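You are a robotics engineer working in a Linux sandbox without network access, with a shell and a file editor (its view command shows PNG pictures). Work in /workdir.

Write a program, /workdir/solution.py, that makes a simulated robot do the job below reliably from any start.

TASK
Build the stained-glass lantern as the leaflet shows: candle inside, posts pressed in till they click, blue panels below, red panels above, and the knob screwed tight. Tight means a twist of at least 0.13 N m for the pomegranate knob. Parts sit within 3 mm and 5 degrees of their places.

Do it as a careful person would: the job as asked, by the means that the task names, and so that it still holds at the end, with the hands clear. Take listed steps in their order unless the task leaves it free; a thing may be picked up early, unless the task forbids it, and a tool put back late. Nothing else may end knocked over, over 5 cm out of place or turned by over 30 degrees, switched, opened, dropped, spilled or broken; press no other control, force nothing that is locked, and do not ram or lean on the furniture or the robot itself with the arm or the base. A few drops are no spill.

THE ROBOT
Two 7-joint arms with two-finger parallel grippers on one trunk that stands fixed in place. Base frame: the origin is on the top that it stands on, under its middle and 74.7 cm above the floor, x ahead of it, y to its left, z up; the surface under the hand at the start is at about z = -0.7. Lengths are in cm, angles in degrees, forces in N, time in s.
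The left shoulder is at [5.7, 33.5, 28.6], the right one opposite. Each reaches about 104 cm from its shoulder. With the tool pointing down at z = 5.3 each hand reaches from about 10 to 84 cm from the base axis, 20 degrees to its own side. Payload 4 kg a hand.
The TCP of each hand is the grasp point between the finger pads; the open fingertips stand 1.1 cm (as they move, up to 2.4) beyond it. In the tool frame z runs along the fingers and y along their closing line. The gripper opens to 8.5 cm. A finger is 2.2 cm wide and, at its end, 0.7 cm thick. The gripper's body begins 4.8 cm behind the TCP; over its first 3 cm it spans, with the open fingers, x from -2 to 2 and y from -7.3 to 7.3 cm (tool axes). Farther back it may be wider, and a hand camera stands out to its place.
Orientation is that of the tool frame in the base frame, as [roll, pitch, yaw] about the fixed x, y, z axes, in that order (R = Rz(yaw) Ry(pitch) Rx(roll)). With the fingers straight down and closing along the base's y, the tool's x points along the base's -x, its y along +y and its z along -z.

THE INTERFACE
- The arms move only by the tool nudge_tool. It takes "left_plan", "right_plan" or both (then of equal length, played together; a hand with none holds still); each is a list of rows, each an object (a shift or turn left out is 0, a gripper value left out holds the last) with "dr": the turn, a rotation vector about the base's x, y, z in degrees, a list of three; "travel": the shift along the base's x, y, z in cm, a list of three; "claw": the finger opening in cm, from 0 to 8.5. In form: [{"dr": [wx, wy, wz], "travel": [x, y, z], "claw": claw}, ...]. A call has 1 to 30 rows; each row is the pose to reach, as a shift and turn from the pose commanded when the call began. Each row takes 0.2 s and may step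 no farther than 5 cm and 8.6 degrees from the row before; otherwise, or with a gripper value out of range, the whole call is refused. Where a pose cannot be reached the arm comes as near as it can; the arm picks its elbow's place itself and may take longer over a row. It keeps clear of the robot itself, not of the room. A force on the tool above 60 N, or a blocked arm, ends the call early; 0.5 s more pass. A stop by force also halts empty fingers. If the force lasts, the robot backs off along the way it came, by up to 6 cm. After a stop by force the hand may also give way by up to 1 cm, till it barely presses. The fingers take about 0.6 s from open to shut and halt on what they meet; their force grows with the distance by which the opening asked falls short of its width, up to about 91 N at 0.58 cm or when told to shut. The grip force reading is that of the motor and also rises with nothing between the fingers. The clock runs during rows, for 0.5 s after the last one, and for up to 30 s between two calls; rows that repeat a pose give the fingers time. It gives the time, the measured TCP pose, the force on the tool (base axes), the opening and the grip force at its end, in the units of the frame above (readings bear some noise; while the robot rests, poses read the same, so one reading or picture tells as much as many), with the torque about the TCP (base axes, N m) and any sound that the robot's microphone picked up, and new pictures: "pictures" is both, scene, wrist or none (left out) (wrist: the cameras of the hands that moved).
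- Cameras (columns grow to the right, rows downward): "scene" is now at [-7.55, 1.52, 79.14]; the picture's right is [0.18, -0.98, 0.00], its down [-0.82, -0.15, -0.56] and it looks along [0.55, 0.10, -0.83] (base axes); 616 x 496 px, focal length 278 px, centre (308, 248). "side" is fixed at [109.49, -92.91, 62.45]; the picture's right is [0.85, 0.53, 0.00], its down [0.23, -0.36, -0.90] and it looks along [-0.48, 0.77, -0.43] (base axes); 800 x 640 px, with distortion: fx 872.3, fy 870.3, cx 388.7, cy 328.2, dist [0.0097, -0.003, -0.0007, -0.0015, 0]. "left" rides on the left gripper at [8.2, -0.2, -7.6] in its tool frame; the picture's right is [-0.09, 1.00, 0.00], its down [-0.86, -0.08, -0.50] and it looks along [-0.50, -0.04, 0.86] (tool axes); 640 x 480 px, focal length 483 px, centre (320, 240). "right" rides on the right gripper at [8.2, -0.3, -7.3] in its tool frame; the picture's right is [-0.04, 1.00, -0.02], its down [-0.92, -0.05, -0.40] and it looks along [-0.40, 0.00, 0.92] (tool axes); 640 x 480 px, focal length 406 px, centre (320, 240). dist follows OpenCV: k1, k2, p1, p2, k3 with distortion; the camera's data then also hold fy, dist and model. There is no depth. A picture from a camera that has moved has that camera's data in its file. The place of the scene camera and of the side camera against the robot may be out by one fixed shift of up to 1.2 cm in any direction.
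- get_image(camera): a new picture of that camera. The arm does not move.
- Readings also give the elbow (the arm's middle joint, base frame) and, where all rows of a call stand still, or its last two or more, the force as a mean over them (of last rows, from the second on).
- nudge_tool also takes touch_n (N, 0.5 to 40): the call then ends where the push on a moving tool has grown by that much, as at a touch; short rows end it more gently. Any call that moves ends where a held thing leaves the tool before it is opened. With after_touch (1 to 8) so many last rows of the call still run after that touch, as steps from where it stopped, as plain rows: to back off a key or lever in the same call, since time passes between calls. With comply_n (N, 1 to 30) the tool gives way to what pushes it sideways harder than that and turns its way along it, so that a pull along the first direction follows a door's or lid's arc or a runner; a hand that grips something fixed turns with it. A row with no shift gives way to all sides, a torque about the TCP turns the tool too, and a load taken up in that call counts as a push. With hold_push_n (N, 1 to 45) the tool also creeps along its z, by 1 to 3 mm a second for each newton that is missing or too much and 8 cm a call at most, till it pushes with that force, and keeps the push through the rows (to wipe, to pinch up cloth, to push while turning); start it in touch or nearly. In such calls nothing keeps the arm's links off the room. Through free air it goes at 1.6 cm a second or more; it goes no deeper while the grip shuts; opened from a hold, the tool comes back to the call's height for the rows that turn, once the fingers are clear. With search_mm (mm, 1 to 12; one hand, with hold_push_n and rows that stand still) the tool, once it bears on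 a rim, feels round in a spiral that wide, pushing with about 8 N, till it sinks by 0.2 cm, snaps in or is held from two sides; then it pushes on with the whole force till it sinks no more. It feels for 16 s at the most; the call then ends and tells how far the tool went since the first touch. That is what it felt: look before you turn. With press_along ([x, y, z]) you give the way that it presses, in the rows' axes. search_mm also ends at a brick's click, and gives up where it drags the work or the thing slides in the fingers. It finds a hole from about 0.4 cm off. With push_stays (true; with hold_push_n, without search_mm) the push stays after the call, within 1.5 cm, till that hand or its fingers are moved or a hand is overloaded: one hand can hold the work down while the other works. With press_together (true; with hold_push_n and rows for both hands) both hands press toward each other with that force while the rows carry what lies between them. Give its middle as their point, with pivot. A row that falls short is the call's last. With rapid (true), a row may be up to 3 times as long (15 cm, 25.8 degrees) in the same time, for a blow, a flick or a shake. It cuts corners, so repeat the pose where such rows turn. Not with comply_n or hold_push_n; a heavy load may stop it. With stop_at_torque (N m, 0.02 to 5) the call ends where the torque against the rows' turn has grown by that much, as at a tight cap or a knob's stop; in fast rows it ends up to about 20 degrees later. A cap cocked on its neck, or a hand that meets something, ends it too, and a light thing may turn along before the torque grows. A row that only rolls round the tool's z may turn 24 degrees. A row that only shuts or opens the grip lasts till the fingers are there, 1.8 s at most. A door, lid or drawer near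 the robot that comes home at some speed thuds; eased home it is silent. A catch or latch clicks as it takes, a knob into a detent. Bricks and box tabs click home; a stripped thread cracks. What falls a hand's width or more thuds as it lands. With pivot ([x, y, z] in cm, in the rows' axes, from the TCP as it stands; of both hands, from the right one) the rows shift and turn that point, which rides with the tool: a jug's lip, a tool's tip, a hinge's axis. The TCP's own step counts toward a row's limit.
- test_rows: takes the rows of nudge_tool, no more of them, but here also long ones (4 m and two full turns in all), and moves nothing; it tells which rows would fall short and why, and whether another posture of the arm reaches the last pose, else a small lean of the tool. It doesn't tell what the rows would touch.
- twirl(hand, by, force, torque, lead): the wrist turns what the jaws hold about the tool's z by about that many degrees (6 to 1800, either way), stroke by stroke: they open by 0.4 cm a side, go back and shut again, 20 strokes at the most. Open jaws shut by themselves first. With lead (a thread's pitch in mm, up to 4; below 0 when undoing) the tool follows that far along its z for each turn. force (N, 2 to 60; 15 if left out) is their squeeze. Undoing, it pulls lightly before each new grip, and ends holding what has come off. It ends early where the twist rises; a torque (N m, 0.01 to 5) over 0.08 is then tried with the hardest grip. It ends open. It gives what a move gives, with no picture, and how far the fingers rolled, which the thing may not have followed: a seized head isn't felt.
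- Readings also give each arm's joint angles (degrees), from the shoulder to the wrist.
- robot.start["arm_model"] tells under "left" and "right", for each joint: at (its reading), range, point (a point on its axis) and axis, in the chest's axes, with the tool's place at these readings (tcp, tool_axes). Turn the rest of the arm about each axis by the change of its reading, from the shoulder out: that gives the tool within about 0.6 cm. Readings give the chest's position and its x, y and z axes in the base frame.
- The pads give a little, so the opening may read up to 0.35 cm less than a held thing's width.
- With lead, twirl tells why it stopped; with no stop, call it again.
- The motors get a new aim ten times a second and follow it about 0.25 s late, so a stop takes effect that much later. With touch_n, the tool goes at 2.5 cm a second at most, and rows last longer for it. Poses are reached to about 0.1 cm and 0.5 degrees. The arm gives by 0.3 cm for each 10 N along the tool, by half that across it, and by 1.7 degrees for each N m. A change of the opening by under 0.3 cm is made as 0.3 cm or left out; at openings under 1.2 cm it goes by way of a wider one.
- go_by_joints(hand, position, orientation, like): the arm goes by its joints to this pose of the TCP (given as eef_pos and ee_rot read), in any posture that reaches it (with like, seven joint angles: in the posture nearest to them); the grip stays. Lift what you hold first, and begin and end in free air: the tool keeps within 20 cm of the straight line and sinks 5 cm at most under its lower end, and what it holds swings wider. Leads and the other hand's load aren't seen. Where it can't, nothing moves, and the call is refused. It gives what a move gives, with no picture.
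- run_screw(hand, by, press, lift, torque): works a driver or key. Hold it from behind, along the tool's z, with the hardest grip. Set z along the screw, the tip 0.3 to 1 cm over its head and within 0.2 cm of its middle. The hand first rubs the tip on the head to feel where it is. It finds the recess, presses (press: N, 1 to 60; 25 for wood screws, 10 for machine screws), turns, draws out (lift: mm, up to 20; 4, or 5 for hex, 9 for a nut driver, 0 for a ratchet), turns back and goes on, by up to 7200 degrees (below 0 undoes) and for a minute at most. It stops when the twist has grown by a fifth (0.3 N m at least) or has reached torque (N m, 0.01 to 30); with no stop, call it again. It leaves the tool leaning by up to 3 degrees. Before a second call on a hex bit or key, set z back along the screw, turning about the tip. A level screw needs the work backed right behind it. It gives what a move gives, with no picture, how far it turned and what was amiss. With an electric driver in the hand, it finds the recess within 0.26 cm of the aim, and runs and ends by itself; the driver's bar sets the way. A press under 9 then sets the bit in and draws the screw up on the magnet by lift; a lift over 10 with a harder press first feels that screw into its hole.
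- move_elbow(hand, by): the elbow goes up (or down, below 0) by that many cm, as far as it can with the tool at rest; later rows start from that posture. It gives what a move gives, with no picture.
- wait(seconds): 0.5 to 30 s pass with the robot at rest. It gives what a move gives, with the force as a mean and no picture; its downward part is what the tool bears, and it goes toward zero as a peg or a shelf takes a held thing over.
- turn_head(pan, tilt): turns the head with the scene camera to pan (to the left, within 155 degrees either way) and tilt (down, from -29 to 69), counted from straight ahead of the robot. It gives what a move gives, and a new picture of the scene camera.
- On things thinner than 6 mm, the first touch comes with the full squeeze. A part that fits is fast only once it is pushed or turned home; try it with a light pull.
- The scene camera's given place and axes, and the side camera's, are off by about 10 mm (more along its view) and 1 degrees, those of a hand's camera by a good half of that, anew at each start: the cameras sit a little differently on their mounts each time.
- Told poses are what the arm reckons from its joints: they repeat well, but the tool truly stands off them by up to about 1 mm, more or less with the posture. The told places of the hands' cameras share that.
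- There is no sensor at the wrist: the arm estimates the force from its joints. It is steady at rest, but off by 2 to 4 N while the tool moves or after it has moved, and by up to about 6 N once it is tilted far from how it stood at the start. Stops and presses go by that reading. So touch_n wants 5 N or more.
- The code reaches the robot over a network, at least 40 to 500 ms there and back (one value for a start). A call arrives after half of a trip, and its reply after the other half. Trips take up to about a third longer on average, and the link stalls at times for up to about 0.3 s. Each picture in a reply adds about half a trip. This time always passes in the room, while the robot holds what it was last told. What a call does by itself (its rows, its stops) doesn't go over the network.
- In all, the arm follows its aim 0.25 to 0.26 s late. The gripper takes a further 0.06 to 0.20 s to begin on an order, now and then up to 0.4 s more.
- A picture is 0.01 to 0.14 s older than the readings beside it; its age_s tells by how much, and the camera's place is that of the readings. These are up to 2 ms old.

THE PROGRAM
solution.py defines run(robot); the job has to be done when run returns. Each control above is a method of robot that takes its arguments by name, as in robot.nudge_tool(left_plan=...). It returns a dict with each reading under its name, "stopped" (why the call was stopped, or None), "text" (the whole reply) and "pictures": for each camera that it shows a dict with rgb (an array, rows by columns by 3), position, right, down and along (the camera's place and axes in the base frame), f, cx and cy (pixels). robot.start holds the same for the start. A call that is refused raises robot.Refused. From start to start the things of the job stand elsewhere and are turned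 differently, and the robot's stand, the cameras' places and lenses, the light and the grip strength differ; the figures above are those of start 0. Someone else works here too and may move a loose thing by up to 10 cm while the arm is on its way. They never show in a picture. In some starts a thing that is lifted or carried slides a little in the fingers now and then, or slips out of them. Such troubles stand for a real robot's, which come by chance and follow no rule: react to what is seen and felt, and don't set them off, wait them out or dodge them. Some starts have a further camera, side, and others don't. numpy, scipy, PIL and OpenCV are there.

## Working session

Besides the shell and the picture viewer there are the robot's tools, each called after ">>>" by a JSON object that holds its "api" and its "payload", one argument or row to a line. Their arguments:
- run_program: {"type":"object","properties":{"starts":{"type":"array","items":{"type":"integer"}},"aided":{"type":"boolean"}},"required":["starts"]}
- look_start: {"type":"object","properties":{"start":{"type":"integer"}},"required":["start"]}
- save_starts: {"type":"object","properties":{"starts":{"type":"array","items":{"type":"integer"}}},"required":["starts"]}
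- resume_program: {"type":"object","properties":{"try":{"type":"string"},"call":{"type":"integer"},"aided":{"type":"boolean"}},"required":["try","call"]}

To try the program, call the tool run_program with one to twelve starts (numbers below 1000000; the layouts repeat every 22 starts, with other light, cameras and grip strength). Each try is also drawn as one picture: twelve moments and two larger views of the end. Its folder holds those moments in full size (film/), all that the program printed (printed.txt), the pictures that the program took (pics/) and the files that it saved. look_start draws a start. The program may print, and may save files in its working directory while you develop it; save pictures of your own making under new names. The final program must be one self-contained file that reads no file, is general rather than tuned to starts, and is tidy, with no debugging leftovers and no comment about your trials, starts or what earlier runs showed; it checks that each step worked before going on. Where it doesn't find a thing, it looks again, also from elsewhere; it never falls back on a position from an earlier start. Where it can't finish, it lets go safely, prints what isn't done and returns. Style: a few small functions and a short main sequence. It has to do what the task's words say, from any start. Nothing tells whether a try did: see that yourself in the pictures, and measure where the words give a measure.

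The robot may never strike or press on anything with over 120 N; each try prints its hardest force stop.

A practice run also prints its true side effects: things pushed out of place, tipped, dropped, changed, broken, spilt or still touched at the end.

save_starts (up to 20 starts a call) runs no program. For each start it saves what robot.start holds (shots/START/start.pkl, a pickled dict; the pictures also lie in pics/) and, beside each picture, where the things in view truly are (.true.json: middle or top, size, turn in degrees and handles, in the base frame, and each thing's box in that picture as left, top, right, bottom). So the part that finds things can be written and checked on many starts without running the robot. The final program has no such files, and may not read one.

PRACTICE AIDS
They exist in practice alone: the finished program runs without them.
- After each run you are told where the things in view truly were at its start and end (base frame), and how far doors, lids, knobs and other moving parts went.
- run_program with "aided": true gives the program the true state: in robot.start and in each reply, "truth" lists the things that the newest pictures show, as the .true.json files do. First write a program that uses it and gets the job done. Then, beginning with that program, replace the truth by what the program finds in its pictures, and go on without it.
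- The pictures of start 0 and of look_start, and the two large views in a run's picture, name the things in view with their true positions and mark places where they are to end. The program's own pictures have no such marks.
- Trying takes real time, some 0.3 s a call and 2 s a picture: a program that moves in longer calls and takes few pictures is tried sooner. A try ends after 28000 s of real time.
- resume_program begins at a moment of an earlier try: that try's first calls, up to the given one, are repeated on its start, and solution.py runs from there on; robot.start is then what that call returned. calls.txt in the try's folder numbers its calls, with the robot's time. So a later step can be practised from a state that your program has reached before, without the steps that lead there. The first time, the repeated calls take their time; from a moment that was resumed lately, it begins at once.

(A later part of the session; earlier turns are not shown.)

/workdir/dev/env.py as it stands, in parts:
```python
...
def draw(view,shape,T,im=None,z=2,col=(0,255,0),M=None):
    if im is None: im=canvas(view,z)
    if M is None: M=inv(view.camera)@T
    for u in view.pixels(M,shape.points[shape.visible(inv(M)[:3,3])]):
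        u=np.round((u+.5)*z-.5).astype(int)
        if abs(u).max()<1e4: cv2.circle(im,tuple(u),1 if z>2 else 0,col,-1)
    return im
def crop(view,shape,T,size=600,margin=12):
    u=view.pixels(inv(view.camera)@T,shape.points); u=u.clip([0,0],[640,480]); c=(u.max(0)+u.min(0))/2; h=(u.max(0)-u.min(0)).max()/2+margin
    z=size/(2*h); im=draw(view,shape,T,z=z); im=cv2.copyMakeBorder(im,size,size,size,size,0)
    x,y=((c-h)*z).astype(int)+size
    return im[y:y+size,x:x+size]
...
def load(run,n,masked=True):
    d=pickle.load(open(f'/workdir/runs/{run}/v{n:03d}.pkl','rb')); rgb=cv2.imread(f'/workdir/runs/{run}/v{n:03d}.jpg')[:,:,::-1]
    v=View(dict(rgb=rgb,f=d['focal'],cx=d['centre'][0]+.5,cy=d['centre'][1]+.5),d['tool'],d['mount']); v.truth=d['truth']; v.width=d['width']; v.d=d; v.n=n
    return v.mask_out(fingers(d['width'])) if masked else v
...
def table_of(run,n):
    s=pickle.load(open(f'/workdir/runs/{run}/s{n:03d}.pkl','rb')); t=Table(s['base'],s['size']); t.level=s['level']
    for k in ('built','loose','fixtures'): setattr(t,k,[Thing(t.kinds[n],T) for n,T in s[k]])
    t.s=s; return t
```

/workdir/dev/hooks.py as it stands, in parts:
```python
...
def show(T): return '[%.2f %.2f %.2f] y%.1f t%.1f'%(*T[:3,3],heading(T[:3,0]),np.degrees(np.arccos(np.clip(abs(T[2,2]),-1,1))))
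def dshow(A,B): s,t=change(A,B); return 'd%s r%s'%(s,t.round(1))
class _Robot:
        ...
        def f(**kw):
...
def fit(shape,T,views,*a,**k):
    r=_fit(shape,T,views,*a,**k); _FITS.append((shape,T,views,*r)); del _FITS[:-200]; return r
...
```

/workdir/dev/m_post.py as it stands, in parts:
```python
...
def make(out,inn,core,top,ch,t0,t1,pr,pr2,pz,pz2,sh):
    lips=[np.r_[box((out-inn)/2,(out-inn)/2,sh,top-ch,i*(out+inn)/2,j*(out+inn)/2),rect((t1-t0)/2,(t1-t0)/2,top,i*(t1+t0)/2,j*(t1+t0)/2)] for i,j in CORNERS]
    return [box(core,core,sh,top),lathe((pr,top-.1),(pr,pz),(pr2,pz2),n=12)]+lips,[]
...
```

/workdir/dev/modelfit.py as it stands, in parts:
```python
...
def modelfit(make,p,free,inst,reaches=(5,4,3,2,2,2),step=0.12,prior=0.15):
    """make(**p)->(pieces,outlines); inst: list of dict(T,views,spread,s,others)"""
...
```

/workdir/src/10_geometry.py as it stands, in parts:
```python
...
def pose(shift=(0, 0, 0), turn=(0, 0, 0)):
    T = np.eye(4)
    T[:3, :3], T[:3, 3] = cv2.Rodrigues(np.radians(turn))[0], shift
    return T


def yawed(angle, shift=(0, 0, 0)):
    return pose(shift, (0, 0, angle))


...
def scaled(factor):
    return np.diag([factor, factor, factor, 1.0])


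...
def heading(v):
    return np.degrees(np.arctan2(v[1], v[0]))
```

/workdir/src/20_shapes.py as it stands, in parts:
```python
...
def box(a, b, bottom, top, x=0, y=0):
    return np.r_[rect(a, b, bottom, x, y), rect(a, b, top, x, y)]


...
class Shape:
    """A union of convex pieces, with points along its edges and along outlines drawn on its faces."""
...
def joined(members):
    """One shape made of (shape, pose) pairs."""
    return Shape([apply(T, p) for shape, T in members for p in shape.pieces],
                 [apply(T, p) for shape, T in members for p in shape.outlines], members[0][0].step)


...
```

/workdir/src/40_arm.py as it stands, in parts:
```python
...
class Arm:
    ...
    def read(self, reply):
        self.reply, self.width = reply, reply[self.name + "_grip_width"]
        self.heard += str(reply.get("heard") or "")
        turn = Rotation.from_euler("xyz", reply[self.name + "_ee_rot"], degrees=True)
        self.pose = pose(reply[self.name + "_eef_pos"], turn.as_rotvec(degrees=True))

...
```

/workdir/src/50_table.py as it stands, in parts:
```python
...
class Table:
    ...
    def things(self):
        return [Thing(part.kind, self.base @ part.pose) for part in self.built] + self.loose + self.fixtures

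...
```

View /workdir/tmp/a.jpg

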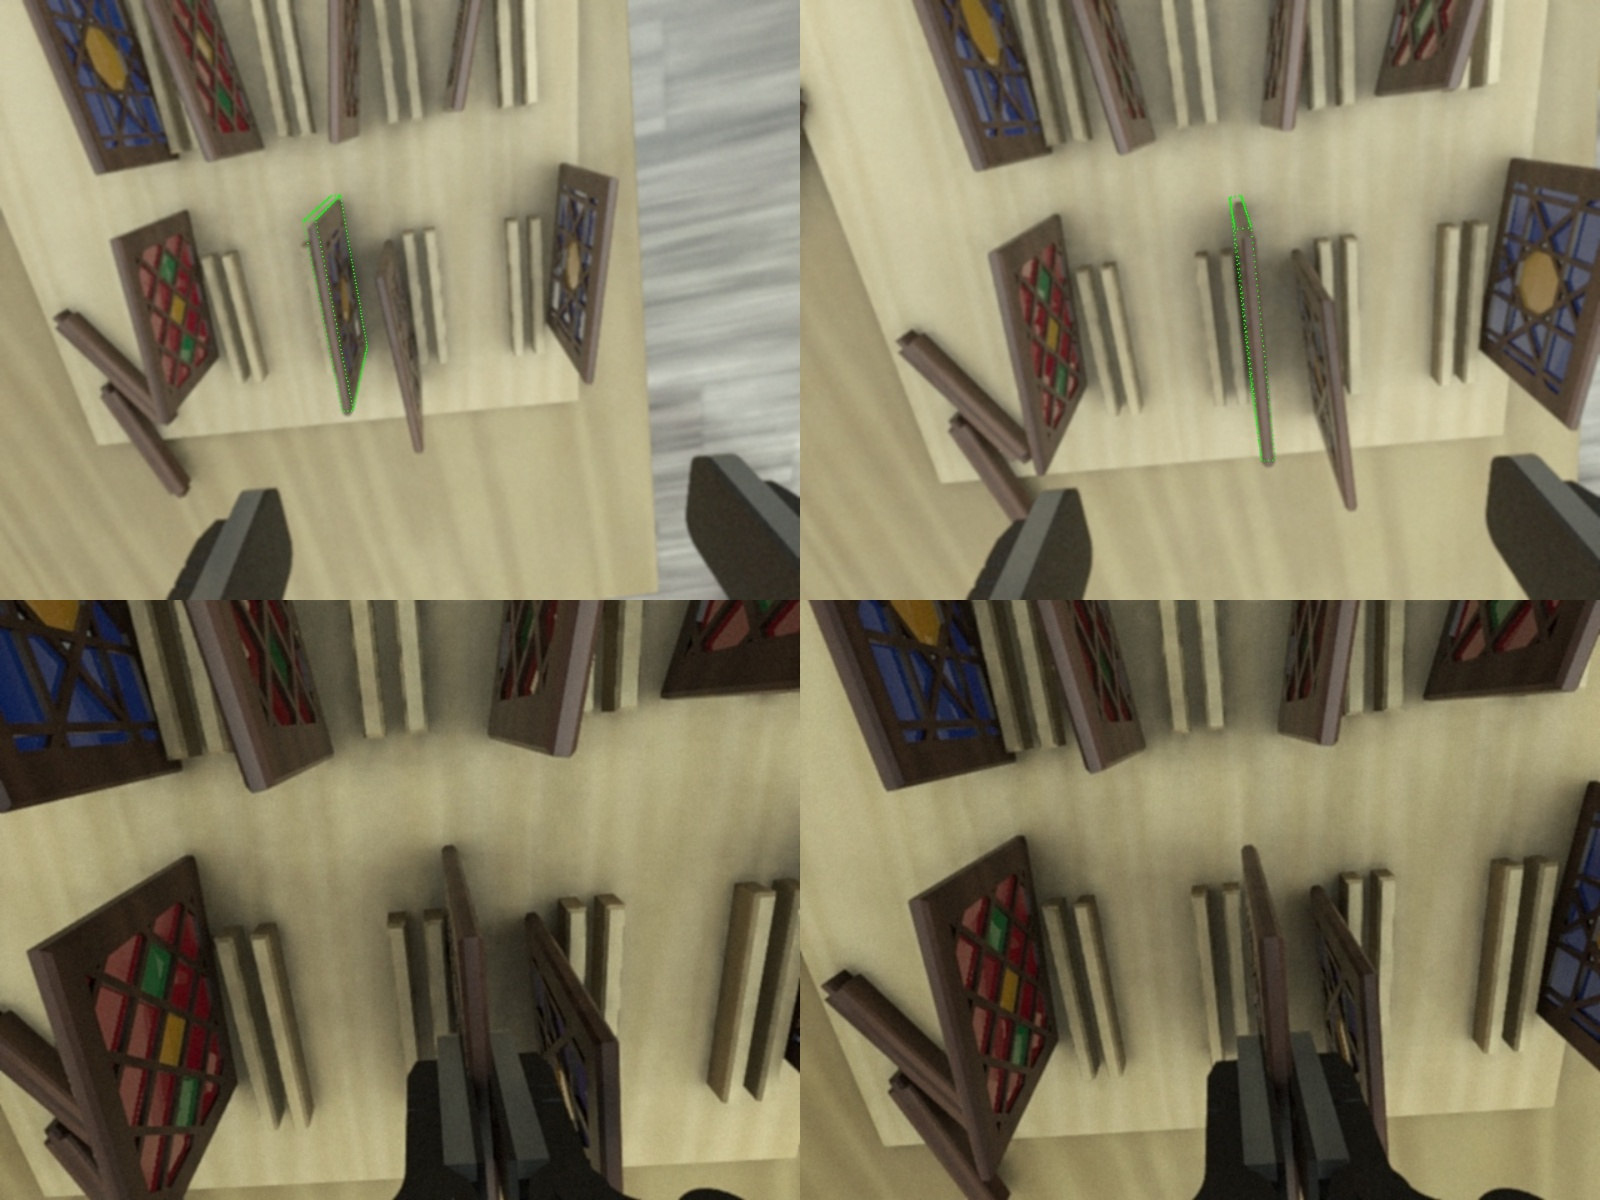

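View /workdir/runs/011_start24/film.png

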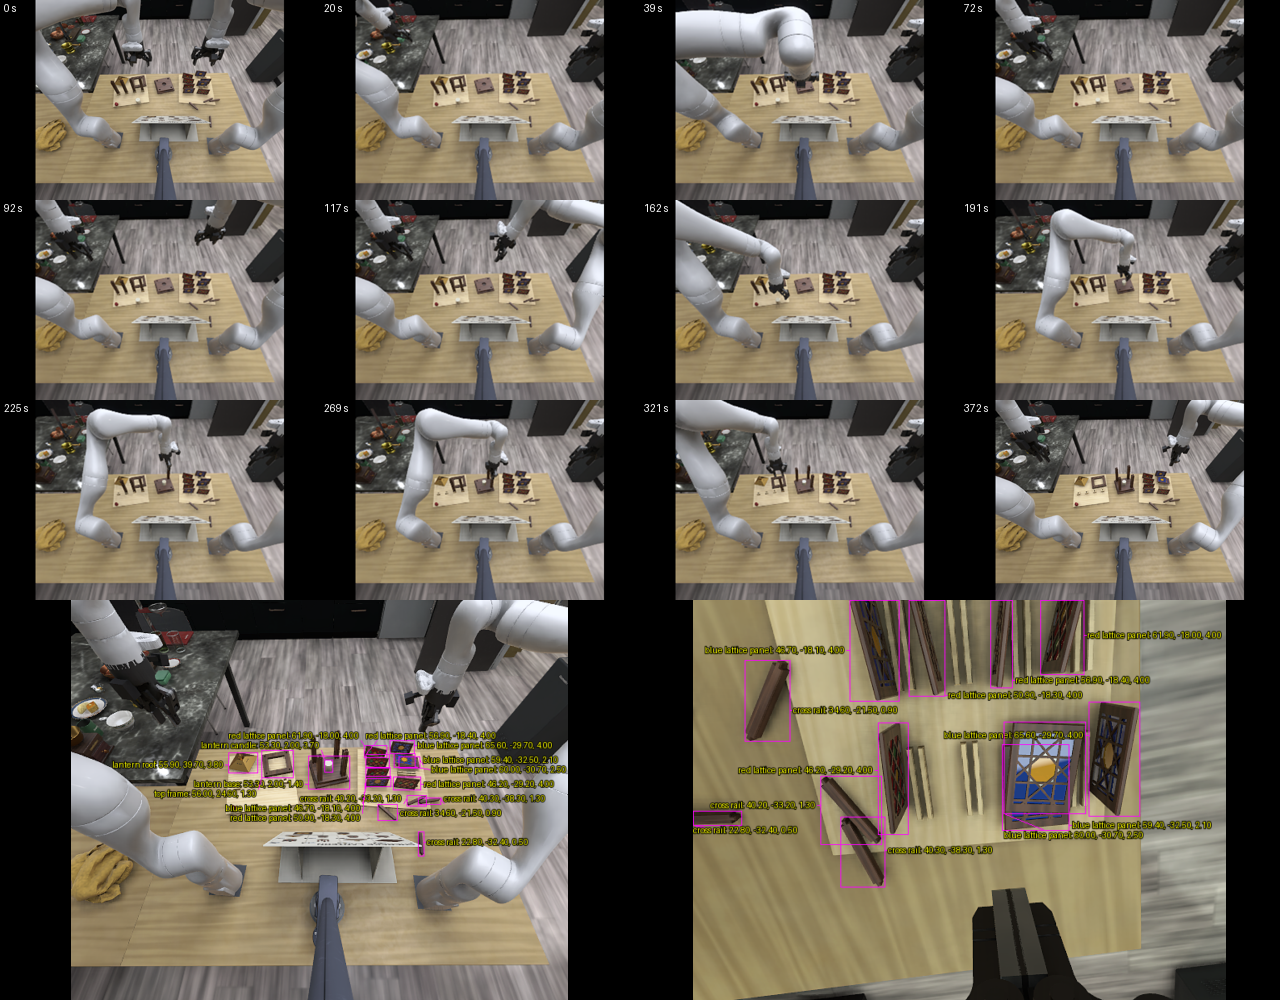

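```bash
cd /workdir; cd runs/011_start32; python - <<'EOF'
import cv2,glob,numpy as np
g=lambda im:(255*(im/220.).clip(0,1)**.65).astype('u1')
fs=['v201.jpg','v224.jpg','v299.jpg','v302.jpg']
import os
print(sorted(f for f in os.listdir('.') if f.startswith('v') and f.endswith('jpg') and f>'v190')[:60])
fs=['v202.jpg','v225.jpg','v299.jpg','v303.jpg']
ims=[cv2.resize(g(cv2.imread(f)),(960,720),interpolation=cv2.INTER_CUBIC) for f in fs]
cv2.imwrite('/workdir/tmp/a.jpg',np.vstack([np.hstack(ims[:2]),np.hstack(ims[2:])]))
EOF
```

```text
['v193.jpg', 'v196.jpg', 'v198.jpg', 'v202.jpg', 'v204.jpg', 'v207.jpg', 'v209.jpg', 'v211.jpg', 'v217.jpg', 'v219.jpg', 'v221.jpg', 'v225.jpg', 'v227.jpg', 'v230.jpg', 'v232.jpg', 'v234.jpg', 'v240.jpg', 'v242.jpg', 'v244.jpg', 'v248.jpg', 'v250.jpg', 'v253.jpg', 'v255.jpg', 'v257.jpg', 'v262.jpg', 'v264.jpg', 'v266.jpg', 'v272.jpg', 'v274.jpg', 'v276.jpg', 'v280.jpg', 'v282.jpg', 'v285.jpg', 'v287.jpg', 'v289.jpg', 'v295.jpg', 'v297.jpg', 'v299.jpg', 'v303.jpg', 'v305.jpg', 'v308.jpg', 'v310.jpg', 'v312.jpg', 'v317.jpg', 'v319.jpg', 'v321.jpg', 'v325.jpg', 'v327.jpg', 'v330.jpg', 'v332.jpg', 'v334.jpg', 'v340.jpg', 'v342.jpg', 'v344.jpg', 'v348.jpg', 'v350.jpg', 'v353.jpg', 'v355.jpg', 'v357.jpg', 'v363.jpg']
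```

View /workdir/tmp/a.jpg

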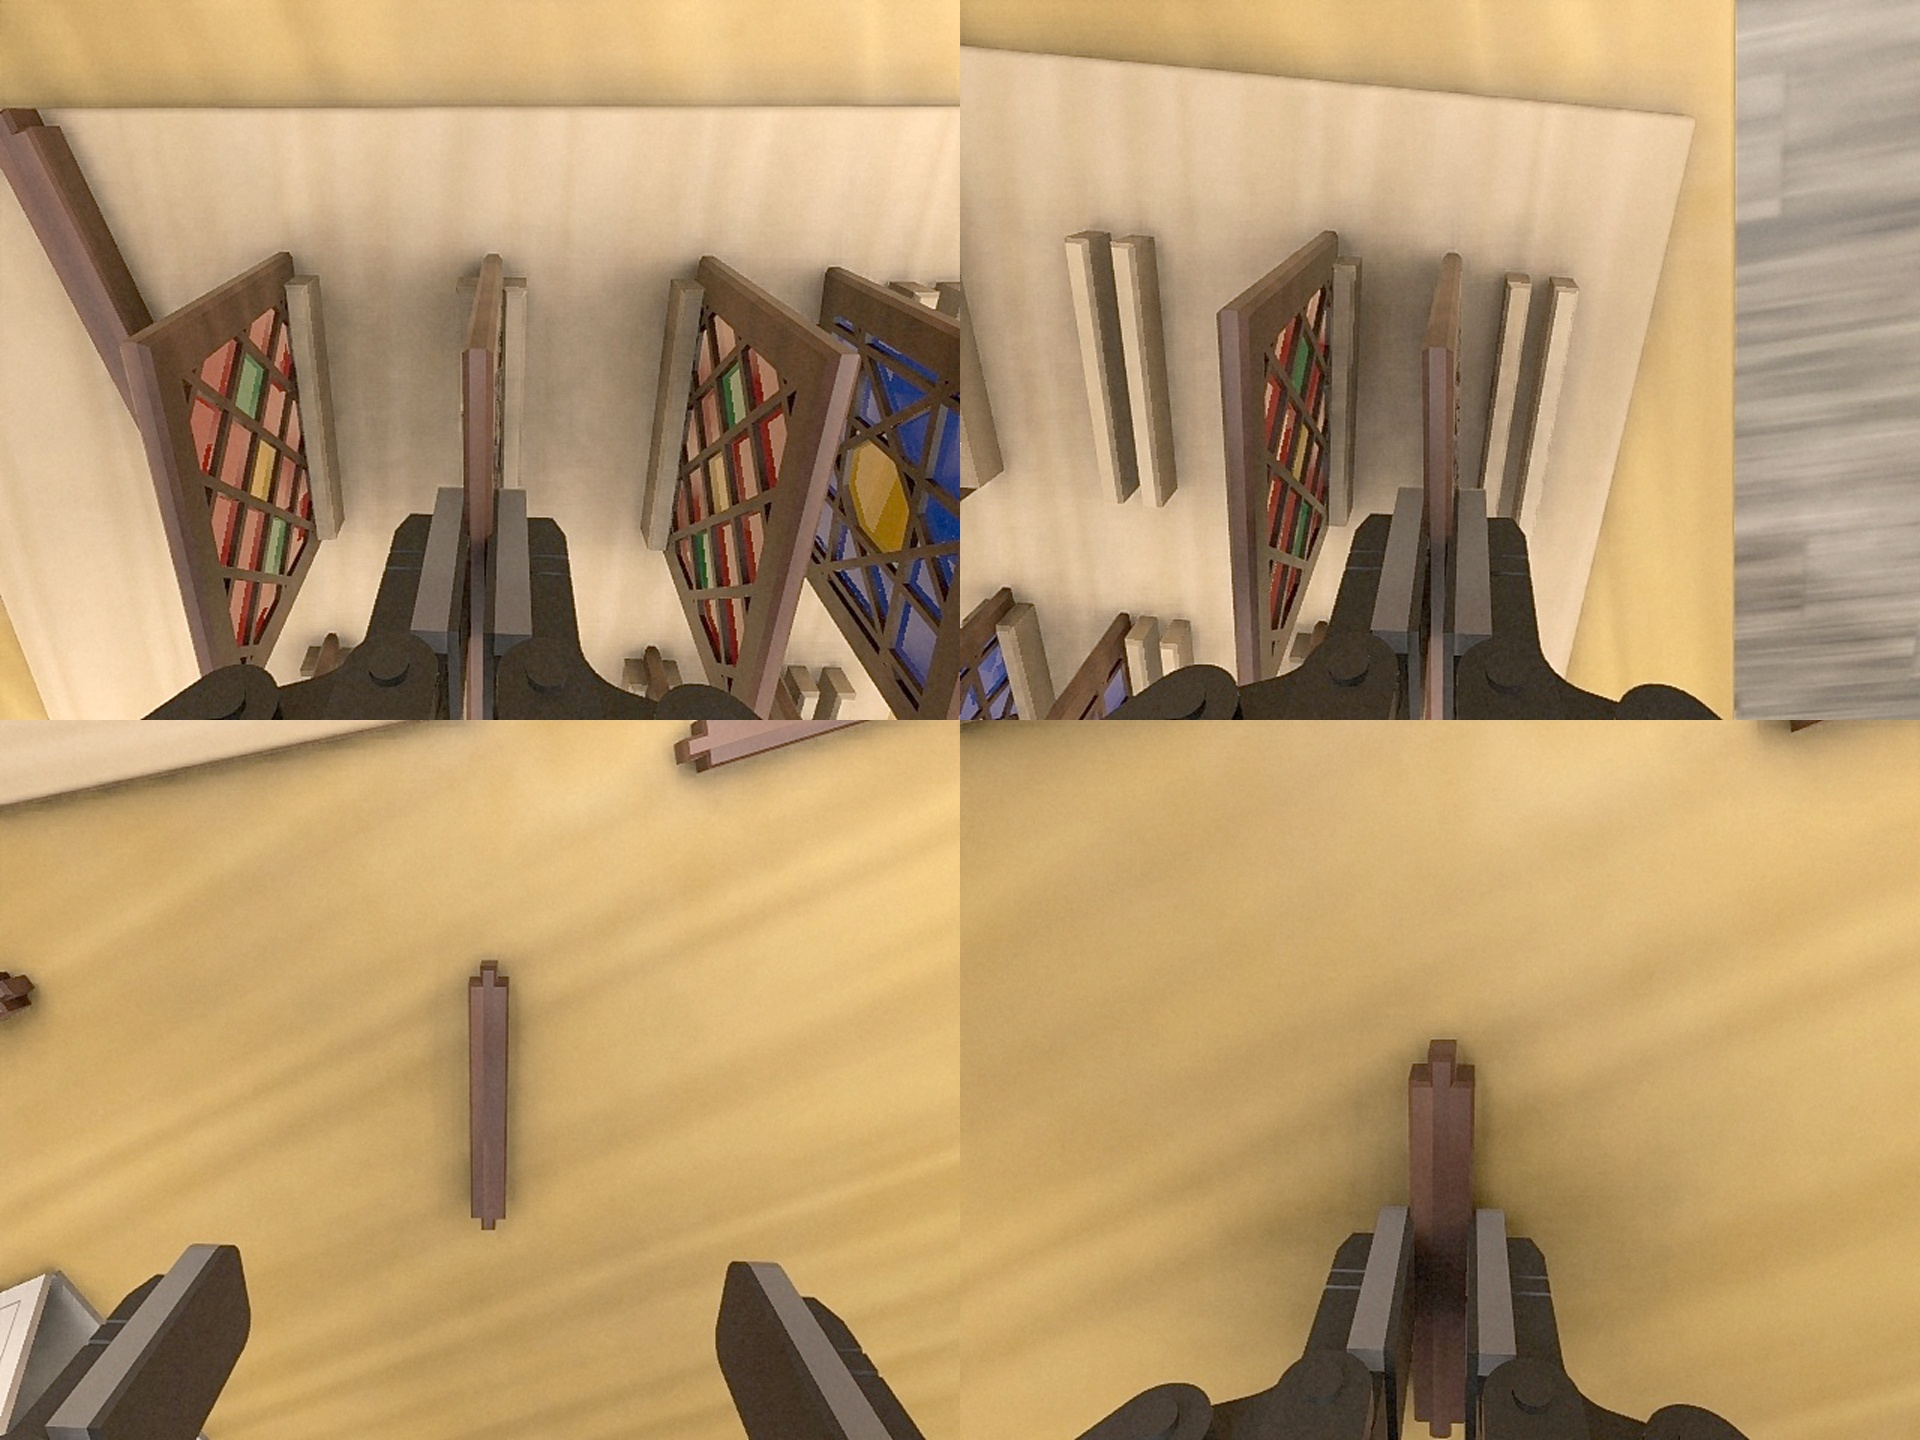

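```bash
cd /workdir && cat > dev/m_panel.py <<'EOF'
exec(open('/workdir/dev/modelfit.py').read())
R='011_start32'; t=table_of(R,193); S=t.s['size']
def bar(a,w,f,c,h): return np.r_[box(a,w,c-h,h-c),box(a,f,-h,h)]
vs=[load(R,n) for n in (196,198,219,221,242,244,274,276,202,225,248,280)]
print([(x['name'],x['size'],x['foot_top_z']) for x in vs[0].truth][:6], t.level)
p=dict(a=4.35,w=.25,f=.13,c=.2,h=3.3); make=lambda **k:([bar(**k)+[0,0,k['h']-3.3]],[])
sh=joined([(Shape(*make(**p),step=.2),scaled(S))])
inst=[]
for x in t.loose:
    if x.kind.name=='red panel':
        T=x.pose.copy(); T[2,3]=t.level+(.72+3.3)*S
        T=fit(sh,T,vs,(.5,.5,0,0,0,3))[0]
        inst.append(dict(T=T,views=vs,spread=(.5,.5,.3,0,0,5),s=S,others=[(y.kind.shape,y.pose) for y in t.things() if y is not x]))
p,sh=modelfit(make,p,list(p),inst,reaches=(6,4,3,2,2),step=.2)
for I in inst: print(show(I['F']))
ims=[]
for v in vs[8:10]:
    im=None
    for I in inst: im=draw(v,sh,I['F'],im,z=1.5)
    ims.append(im)
p=dict(a=3.85,w=.56,f=.18,c=.25,h=.56,b=4.35,u=.18); make=lambda a,w,f,c,h,b,u:([bar(a,w,f,c,h),box(b,u,-h,h)],[])
inst=[]
for ns in ((297,299,303),(319,321,325),(342,344,348)):
    vs=[load(R,n) for n in ns]; x=min(t.loose,key=lambda x:norm((x.pose-vs[2].tool)[:3,3])); T=yawed(heading(x.pose[:3,0]),[*x.pose[:2,3],t.level+.56*S])
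    T=fit(joined([(Shape(*make(**p),step=.2),scaled(S))]),T,vs[:2],(.5,.5,0,0,0,3))[0]
    inst.append(dict(T=T,views=vs[:2],spread=(.5,.5,.3,0,0,5),s=S)); inst.append(dict(T=T,views=vs[2:],spread=(.5,.5,0,0,0,5),s=S))
print([(x['name'],x['size'],x['foot_top_z']) for x in vs[0].truth if 'rail' in x['name']])
p,sh=modelfit(make,p,list(p),inst,reaches=(6,4,3,2,2),step=.1)
for I in inst: print(show(I['F']))
cv2.imwrite('tmp/a.jpg',np.vstack([np.hstack(ims),np.hstack([crop(I['views'][0],sh,I['F'],640) for I in inst[:3]])]))
EOF
export OMP_NUM_THREADS=1 OPENBLAS_NUM_THREADS=1; python dev/m_panel.py
```

```text
[('lantern base', [14.5, 14.5, 2.8], [-0.3, 2.5]), ('lantern candle', [3.4, 3.4, 4.8], [1.0, 5.8]), ('blue lattice panel', [8.6, 0.5, 6.5], [0.4, 6.9]), ('red lattice panel', [8.6, 0.5, 6.5], [0.4, 6.9]), ('cross rail', [8.6, 1.1, 1.1], [0.4, 1.5]), ('blue lattice panel', [8.6, 0.5, 6.5], [0.4, 6.9])] -0.2808343890650067
score 0.632 a=4.324 w=0.208 f=0.141 c=0.081 h=3.337
score 0.656 a=4.313 w=0.212 f=0.142 c=0.106 h=3.348
score 0.662 a=4.303 w=0.220 f=0.140 c=0.119 h=3.346
score 0.671 a=4.298 w=0.225 f=0.139 c=0.126 h=3.344
score 0.674 a=4.297 w=0.226 f=0.139 c=0.131 h=3.345
sigma [0.002 0.002 0.001 0.006 0.006]
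[68.73 -33.81 3.73] yaw 83.3 tilt 9.5
[65.10 -33.55 3.67] yaw 78.8 tilt 9.5
[57.34 -19.07 3.61] yaw 78.7 tilt 9.5
[67.59 -21.18 3.69] yaw 78.7 tilt 9.5
[('cross rail', [8.6, 1.1, 1.1], [0.4, 1.5]), ('cross rail', [8.6, 1.1, 1.1], [-0.3, 0.8]), ('cross rail', [8.6, 1.1, 1.1], [9.0, 10.1]), ('cross rail', [8.6, 1.1, 1.1], [9.0, 10.1])]
score 0.512 a=3.833 w=0.544 f=0.151 c=-0.004 h=0.604 b=4.300 u=0.228
score 0.695 a=3.802 w=0.553 f=0.151 c=-0.009 h=0.607 b=4.272 u=0.233
score 0.731 a=3.790 w=0.564 f=0.151 c=0.003 h=0.623 b=4.257 u=0.237
score 0.756 a=3.786 w=0.566 f=0.151 c=0.032 h=0.643 b=4.246 u=0.237
score 0.522 a=3.772 w=0.566 f=0.121 c=0.044 h=0.671 b=4.229 u=0.233
sigma [0.006 0.001 0.139 0.015 0.012 0.007 0.002]
[32.70 -33.16 0.43] yaw 159.1 tilt 9.5
[32.61 -33.21 0.27] yaw 158.9 tilt 9.5
[39.29 -45.13 0.45] yaw 84.4 tilt 9.5
[39.27 -45.06 0.27] yaw 84.6 tilt 9.5
[40.52 -17.09 0.50] yaw 95.3 tilt 9.5
[40.51 -17.13 0.27] yaw 95.2 tilt 9.5
```

View /workdir/tmp/a.jpg

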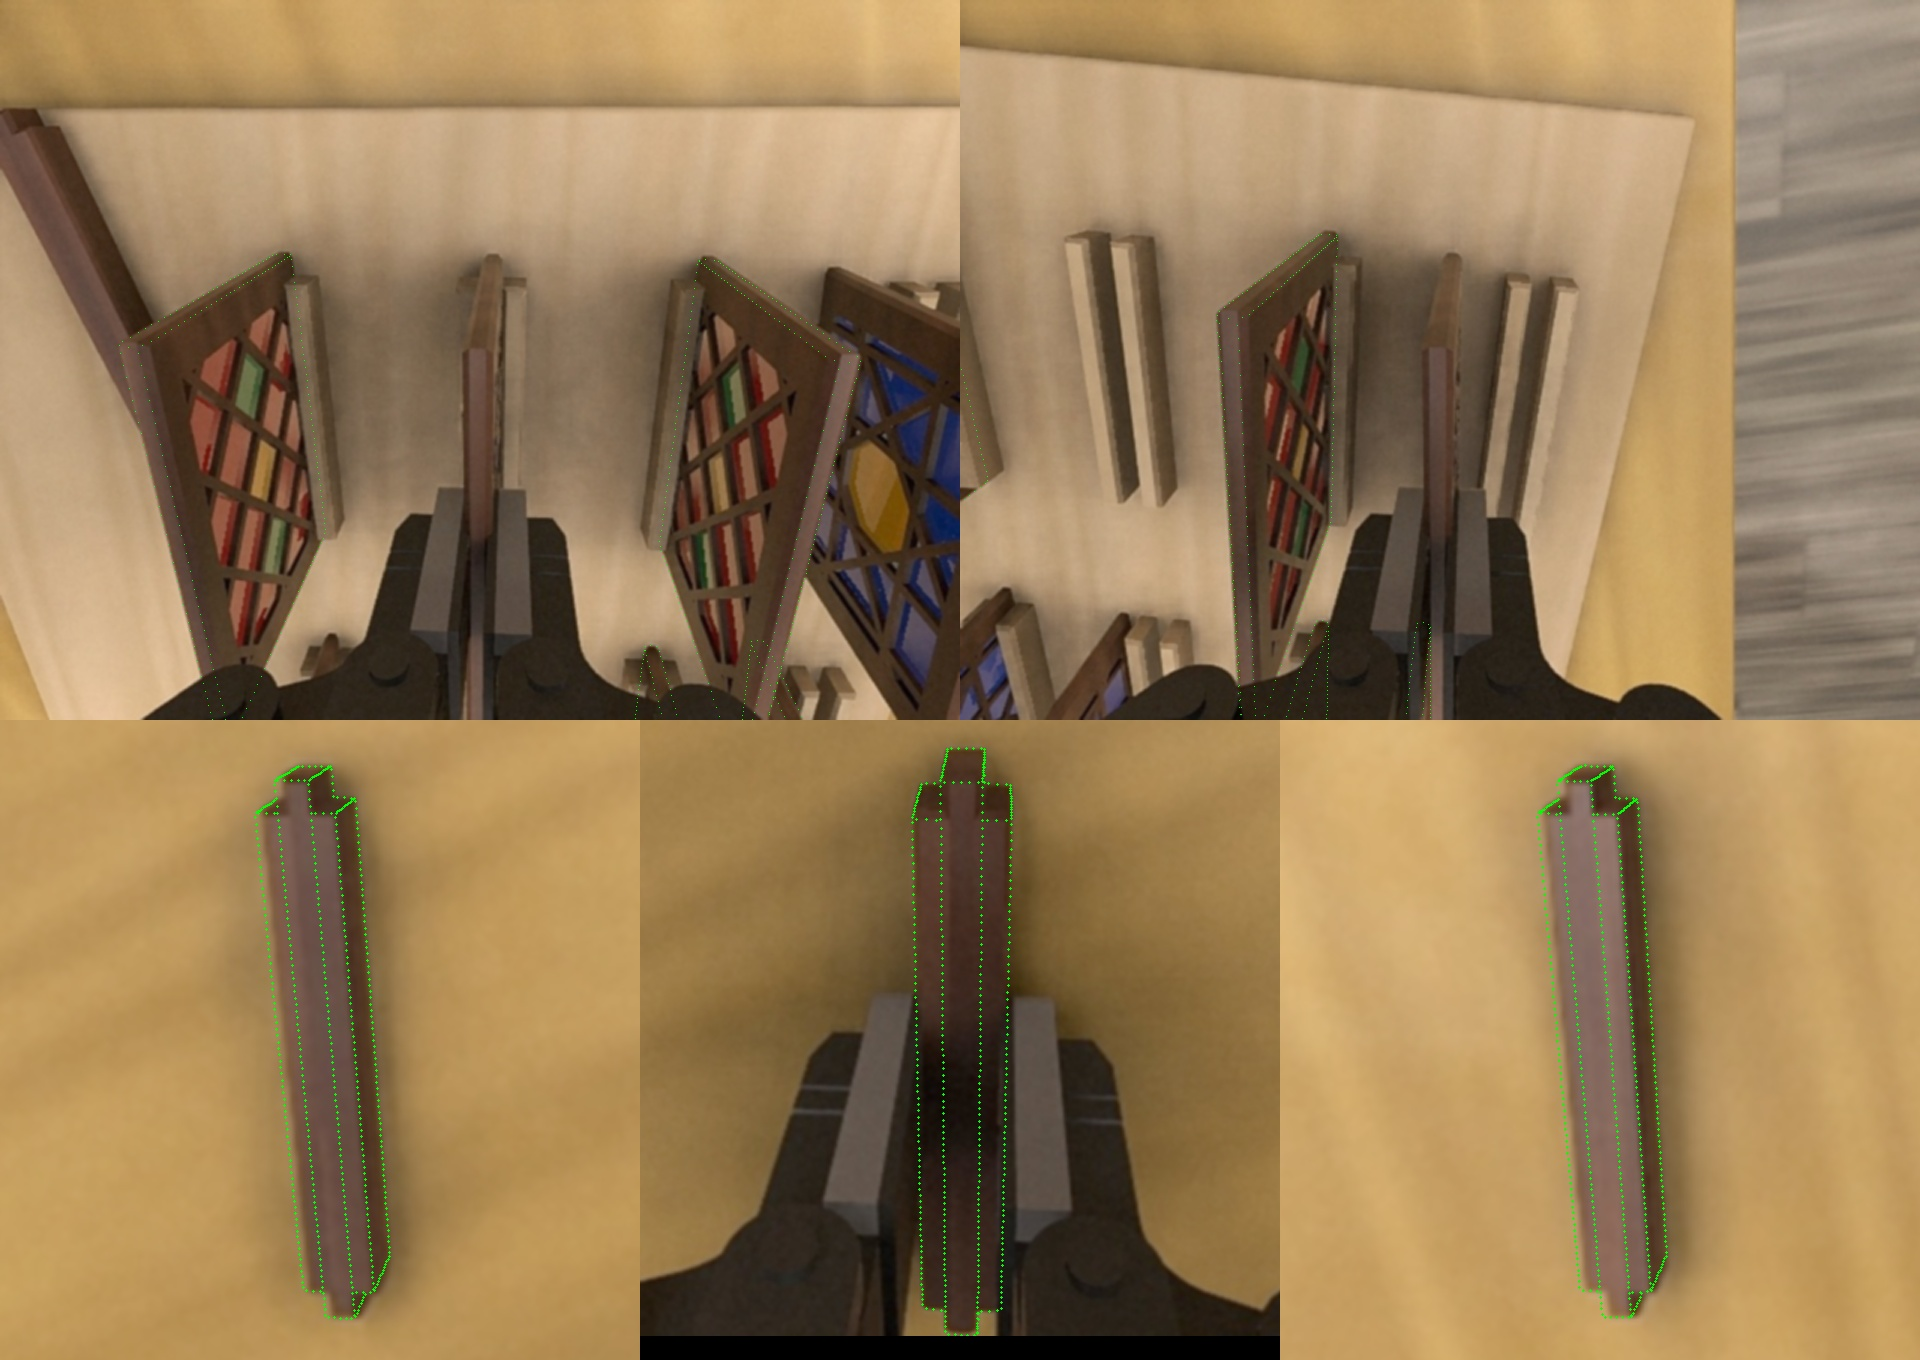

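```bash
cd /workdir && cat > dev/m_rail.py <<'EOF'
exec(open('/workdir/dev/modelfit.py').read())
import json
sz={}
for n in range(24):
    for f in glob.glob(f'shots/{n}/pics/*scene*.true.json')+glob.glob(f'shots/{n}/*scene*.true.json'):
        L=json.load(open(f)); L=L if isinstance(L,list) else L.get('things',L)
        d={x['name']:x['size'] for x in L}
        if 'lantern base' in d:
            b=d['lantern base'][0]
            for k,v in d.items(): sz.setdefault(k,[]).append([(np.array(v)-.05)/(b+.05)*14.7,(np.array(v)+.05)/(b-.05)*14.7])
for k,v in sz.items(): v=np.array(v); print(k,len(v),v[:,0].max(0),v[:,1].min(0))
R='011_start32'; t=table_of(R,193); S=t.s['size']
def bar(a,w,f,c,h): return np.r_[box(a,w,c-h,h-c),box(a,f,-h,h)]
sh=t.kinds['base'].shape
for ns in ((51,53,55,57,59,61),(63,65,67,69),(18,20,22,24,26,28),(30,32,34,36),(207,209,211),(207,230,253,285),(217,240,272,295)):
    vs=[load(R,n) for n in ns]; T,s=fit(sh,t.base,vs,(1,1,1,0,0,2),(4,3,2,2)); print(ns,show(T),'%.2f'%s)
    if ns[0]>200: T,s=fit(sh,t.base,vs,(1,1,1,1,1,2),(4,3,2,2)); print('   ',dshow(t.base,T),'%.2f'%s)
p=dict(a=3.85,w=.56,f=.14,c=.13,h=.56,b=4.32,u=.235); make=lambda a,w,f,c,h,b,u:([box(a,w,-h,h),bar(b,u,f,c,h)],[])
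inst=[]
for ns in ((297,299,303),(319,321,325),(342,344,348)):
    vs=[load(R,n) for n in ns]; x=min(t.loose,key=lambda x:norm((x.pose-vs[2].tool)[:3,3])); T=yawed(heading(x.pose[:3,0]),[*x.pose[:2,3],t.level+.56*S])
    T=fit(joined([(Shape(*make(**p),step=.2),scaled(S))]),T,vs[:2],(.5,.5,0,0,0,3))[0]
    inst.append(dict(T=T,views=vs,spread=(.5,.5,.3,0,0,5),s=S))
p,sh=modelfit(make,p,['a','w','b','u'],inst,reaches=(6,4,3,2,2),step=.1)
for I in inst: print(show(I['F']))
cv2.imwrite('tmp/a.jpg',np.hstack([crop(v,sh,inst[0]['F'],900)[:,300:600] for v in inst[0]['views']]))
EOF
export OMP_NUM_THREADS=1 OPENBLAS_NUM_THREADS=1; python dev/m_rail.py
```

```text
lantern base 24 [14.606 14.606  2.789] [14.795 14.795  2.84 ]
lantern candle 24 [3.385 3.385 4.868] [3.408 3.408 4.933]
blue lattice panel 24 [8.667 0.455 6.57 ] [8.739 0.52  6.613]
red lattice panel 24 [8.667 0.455 6.57 ] [8.739 0.52  6.613]
cross rail 24 [8.667 1.123 1.123] [8.739 1.146 1.146]
top frame 24 [12.242 12.242  1.213] [12.258 12.258  1.229]
lantern roof 24 [9.595 9.595 6.112] [9.648 9.648 6.137]
(51, 53, 55, 57, 59, 61) [50.26 1.95 -0.32] yaw 57.5 tilt 0.0 0.43
(63, 65, 67, 69) [50.45 2.17 -0.26] yaw 57.6 tilt 0.0 0.69
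(18, 20, 22, 24, 26, 28) [50.22 1.75 -0.04] yaw 57.2 tilt 0.0 0.23
(30, 32, 34, 36) [50.37 1.80 -0.45] yaw 57.2 tilt 0.0 0.35
(207, 209, 211) [50.57 1.83 -0.13] yaw 57.4 tilt 0.0 0.49
    d[ 0.127 -0.01   0.279] r[ 0.73 -1.56  0.01] 0.53
(207, 230, 253, 285) [50.60 1.80 -0.19] yaw 57.3 tilt 0.0 0.49
    d[ 0.165 -0.026  0.232] r[ 0.03 -1.4  -0.01] 0.49
(217, 240, 272, 295) [50.61 1.83 -0.25] yaw 57.3 tilt 0.0 0.47
    d[ 0.15  -0.017  0.036] r[-0.49 -0.06  0.05] 0.48
score 0.532 a=3.817 w=0.559 b=4.296 u=0.237
score 0.553 a=3.816 w=0.566 b=4.302 u=0.239
score 0.559 a=3.818 w=0.567 b=4.305 u=0.240
score 0.564 a=3.818 w=0.568 b=4.306 u=0.241
score 0.564 a=3.817 w=0.568 b=4.306 u=0.241
sigma [0.005 0.002 0.006 0.003]
[32.62 -33.13 0.31] yaw 159.1 tilt 9.5
[39.29 -45.05 0.33] yaw 84.3 tilt 9.5
[40.52 -17.16 0.34] yaw 95.3 tilt 9.5
```

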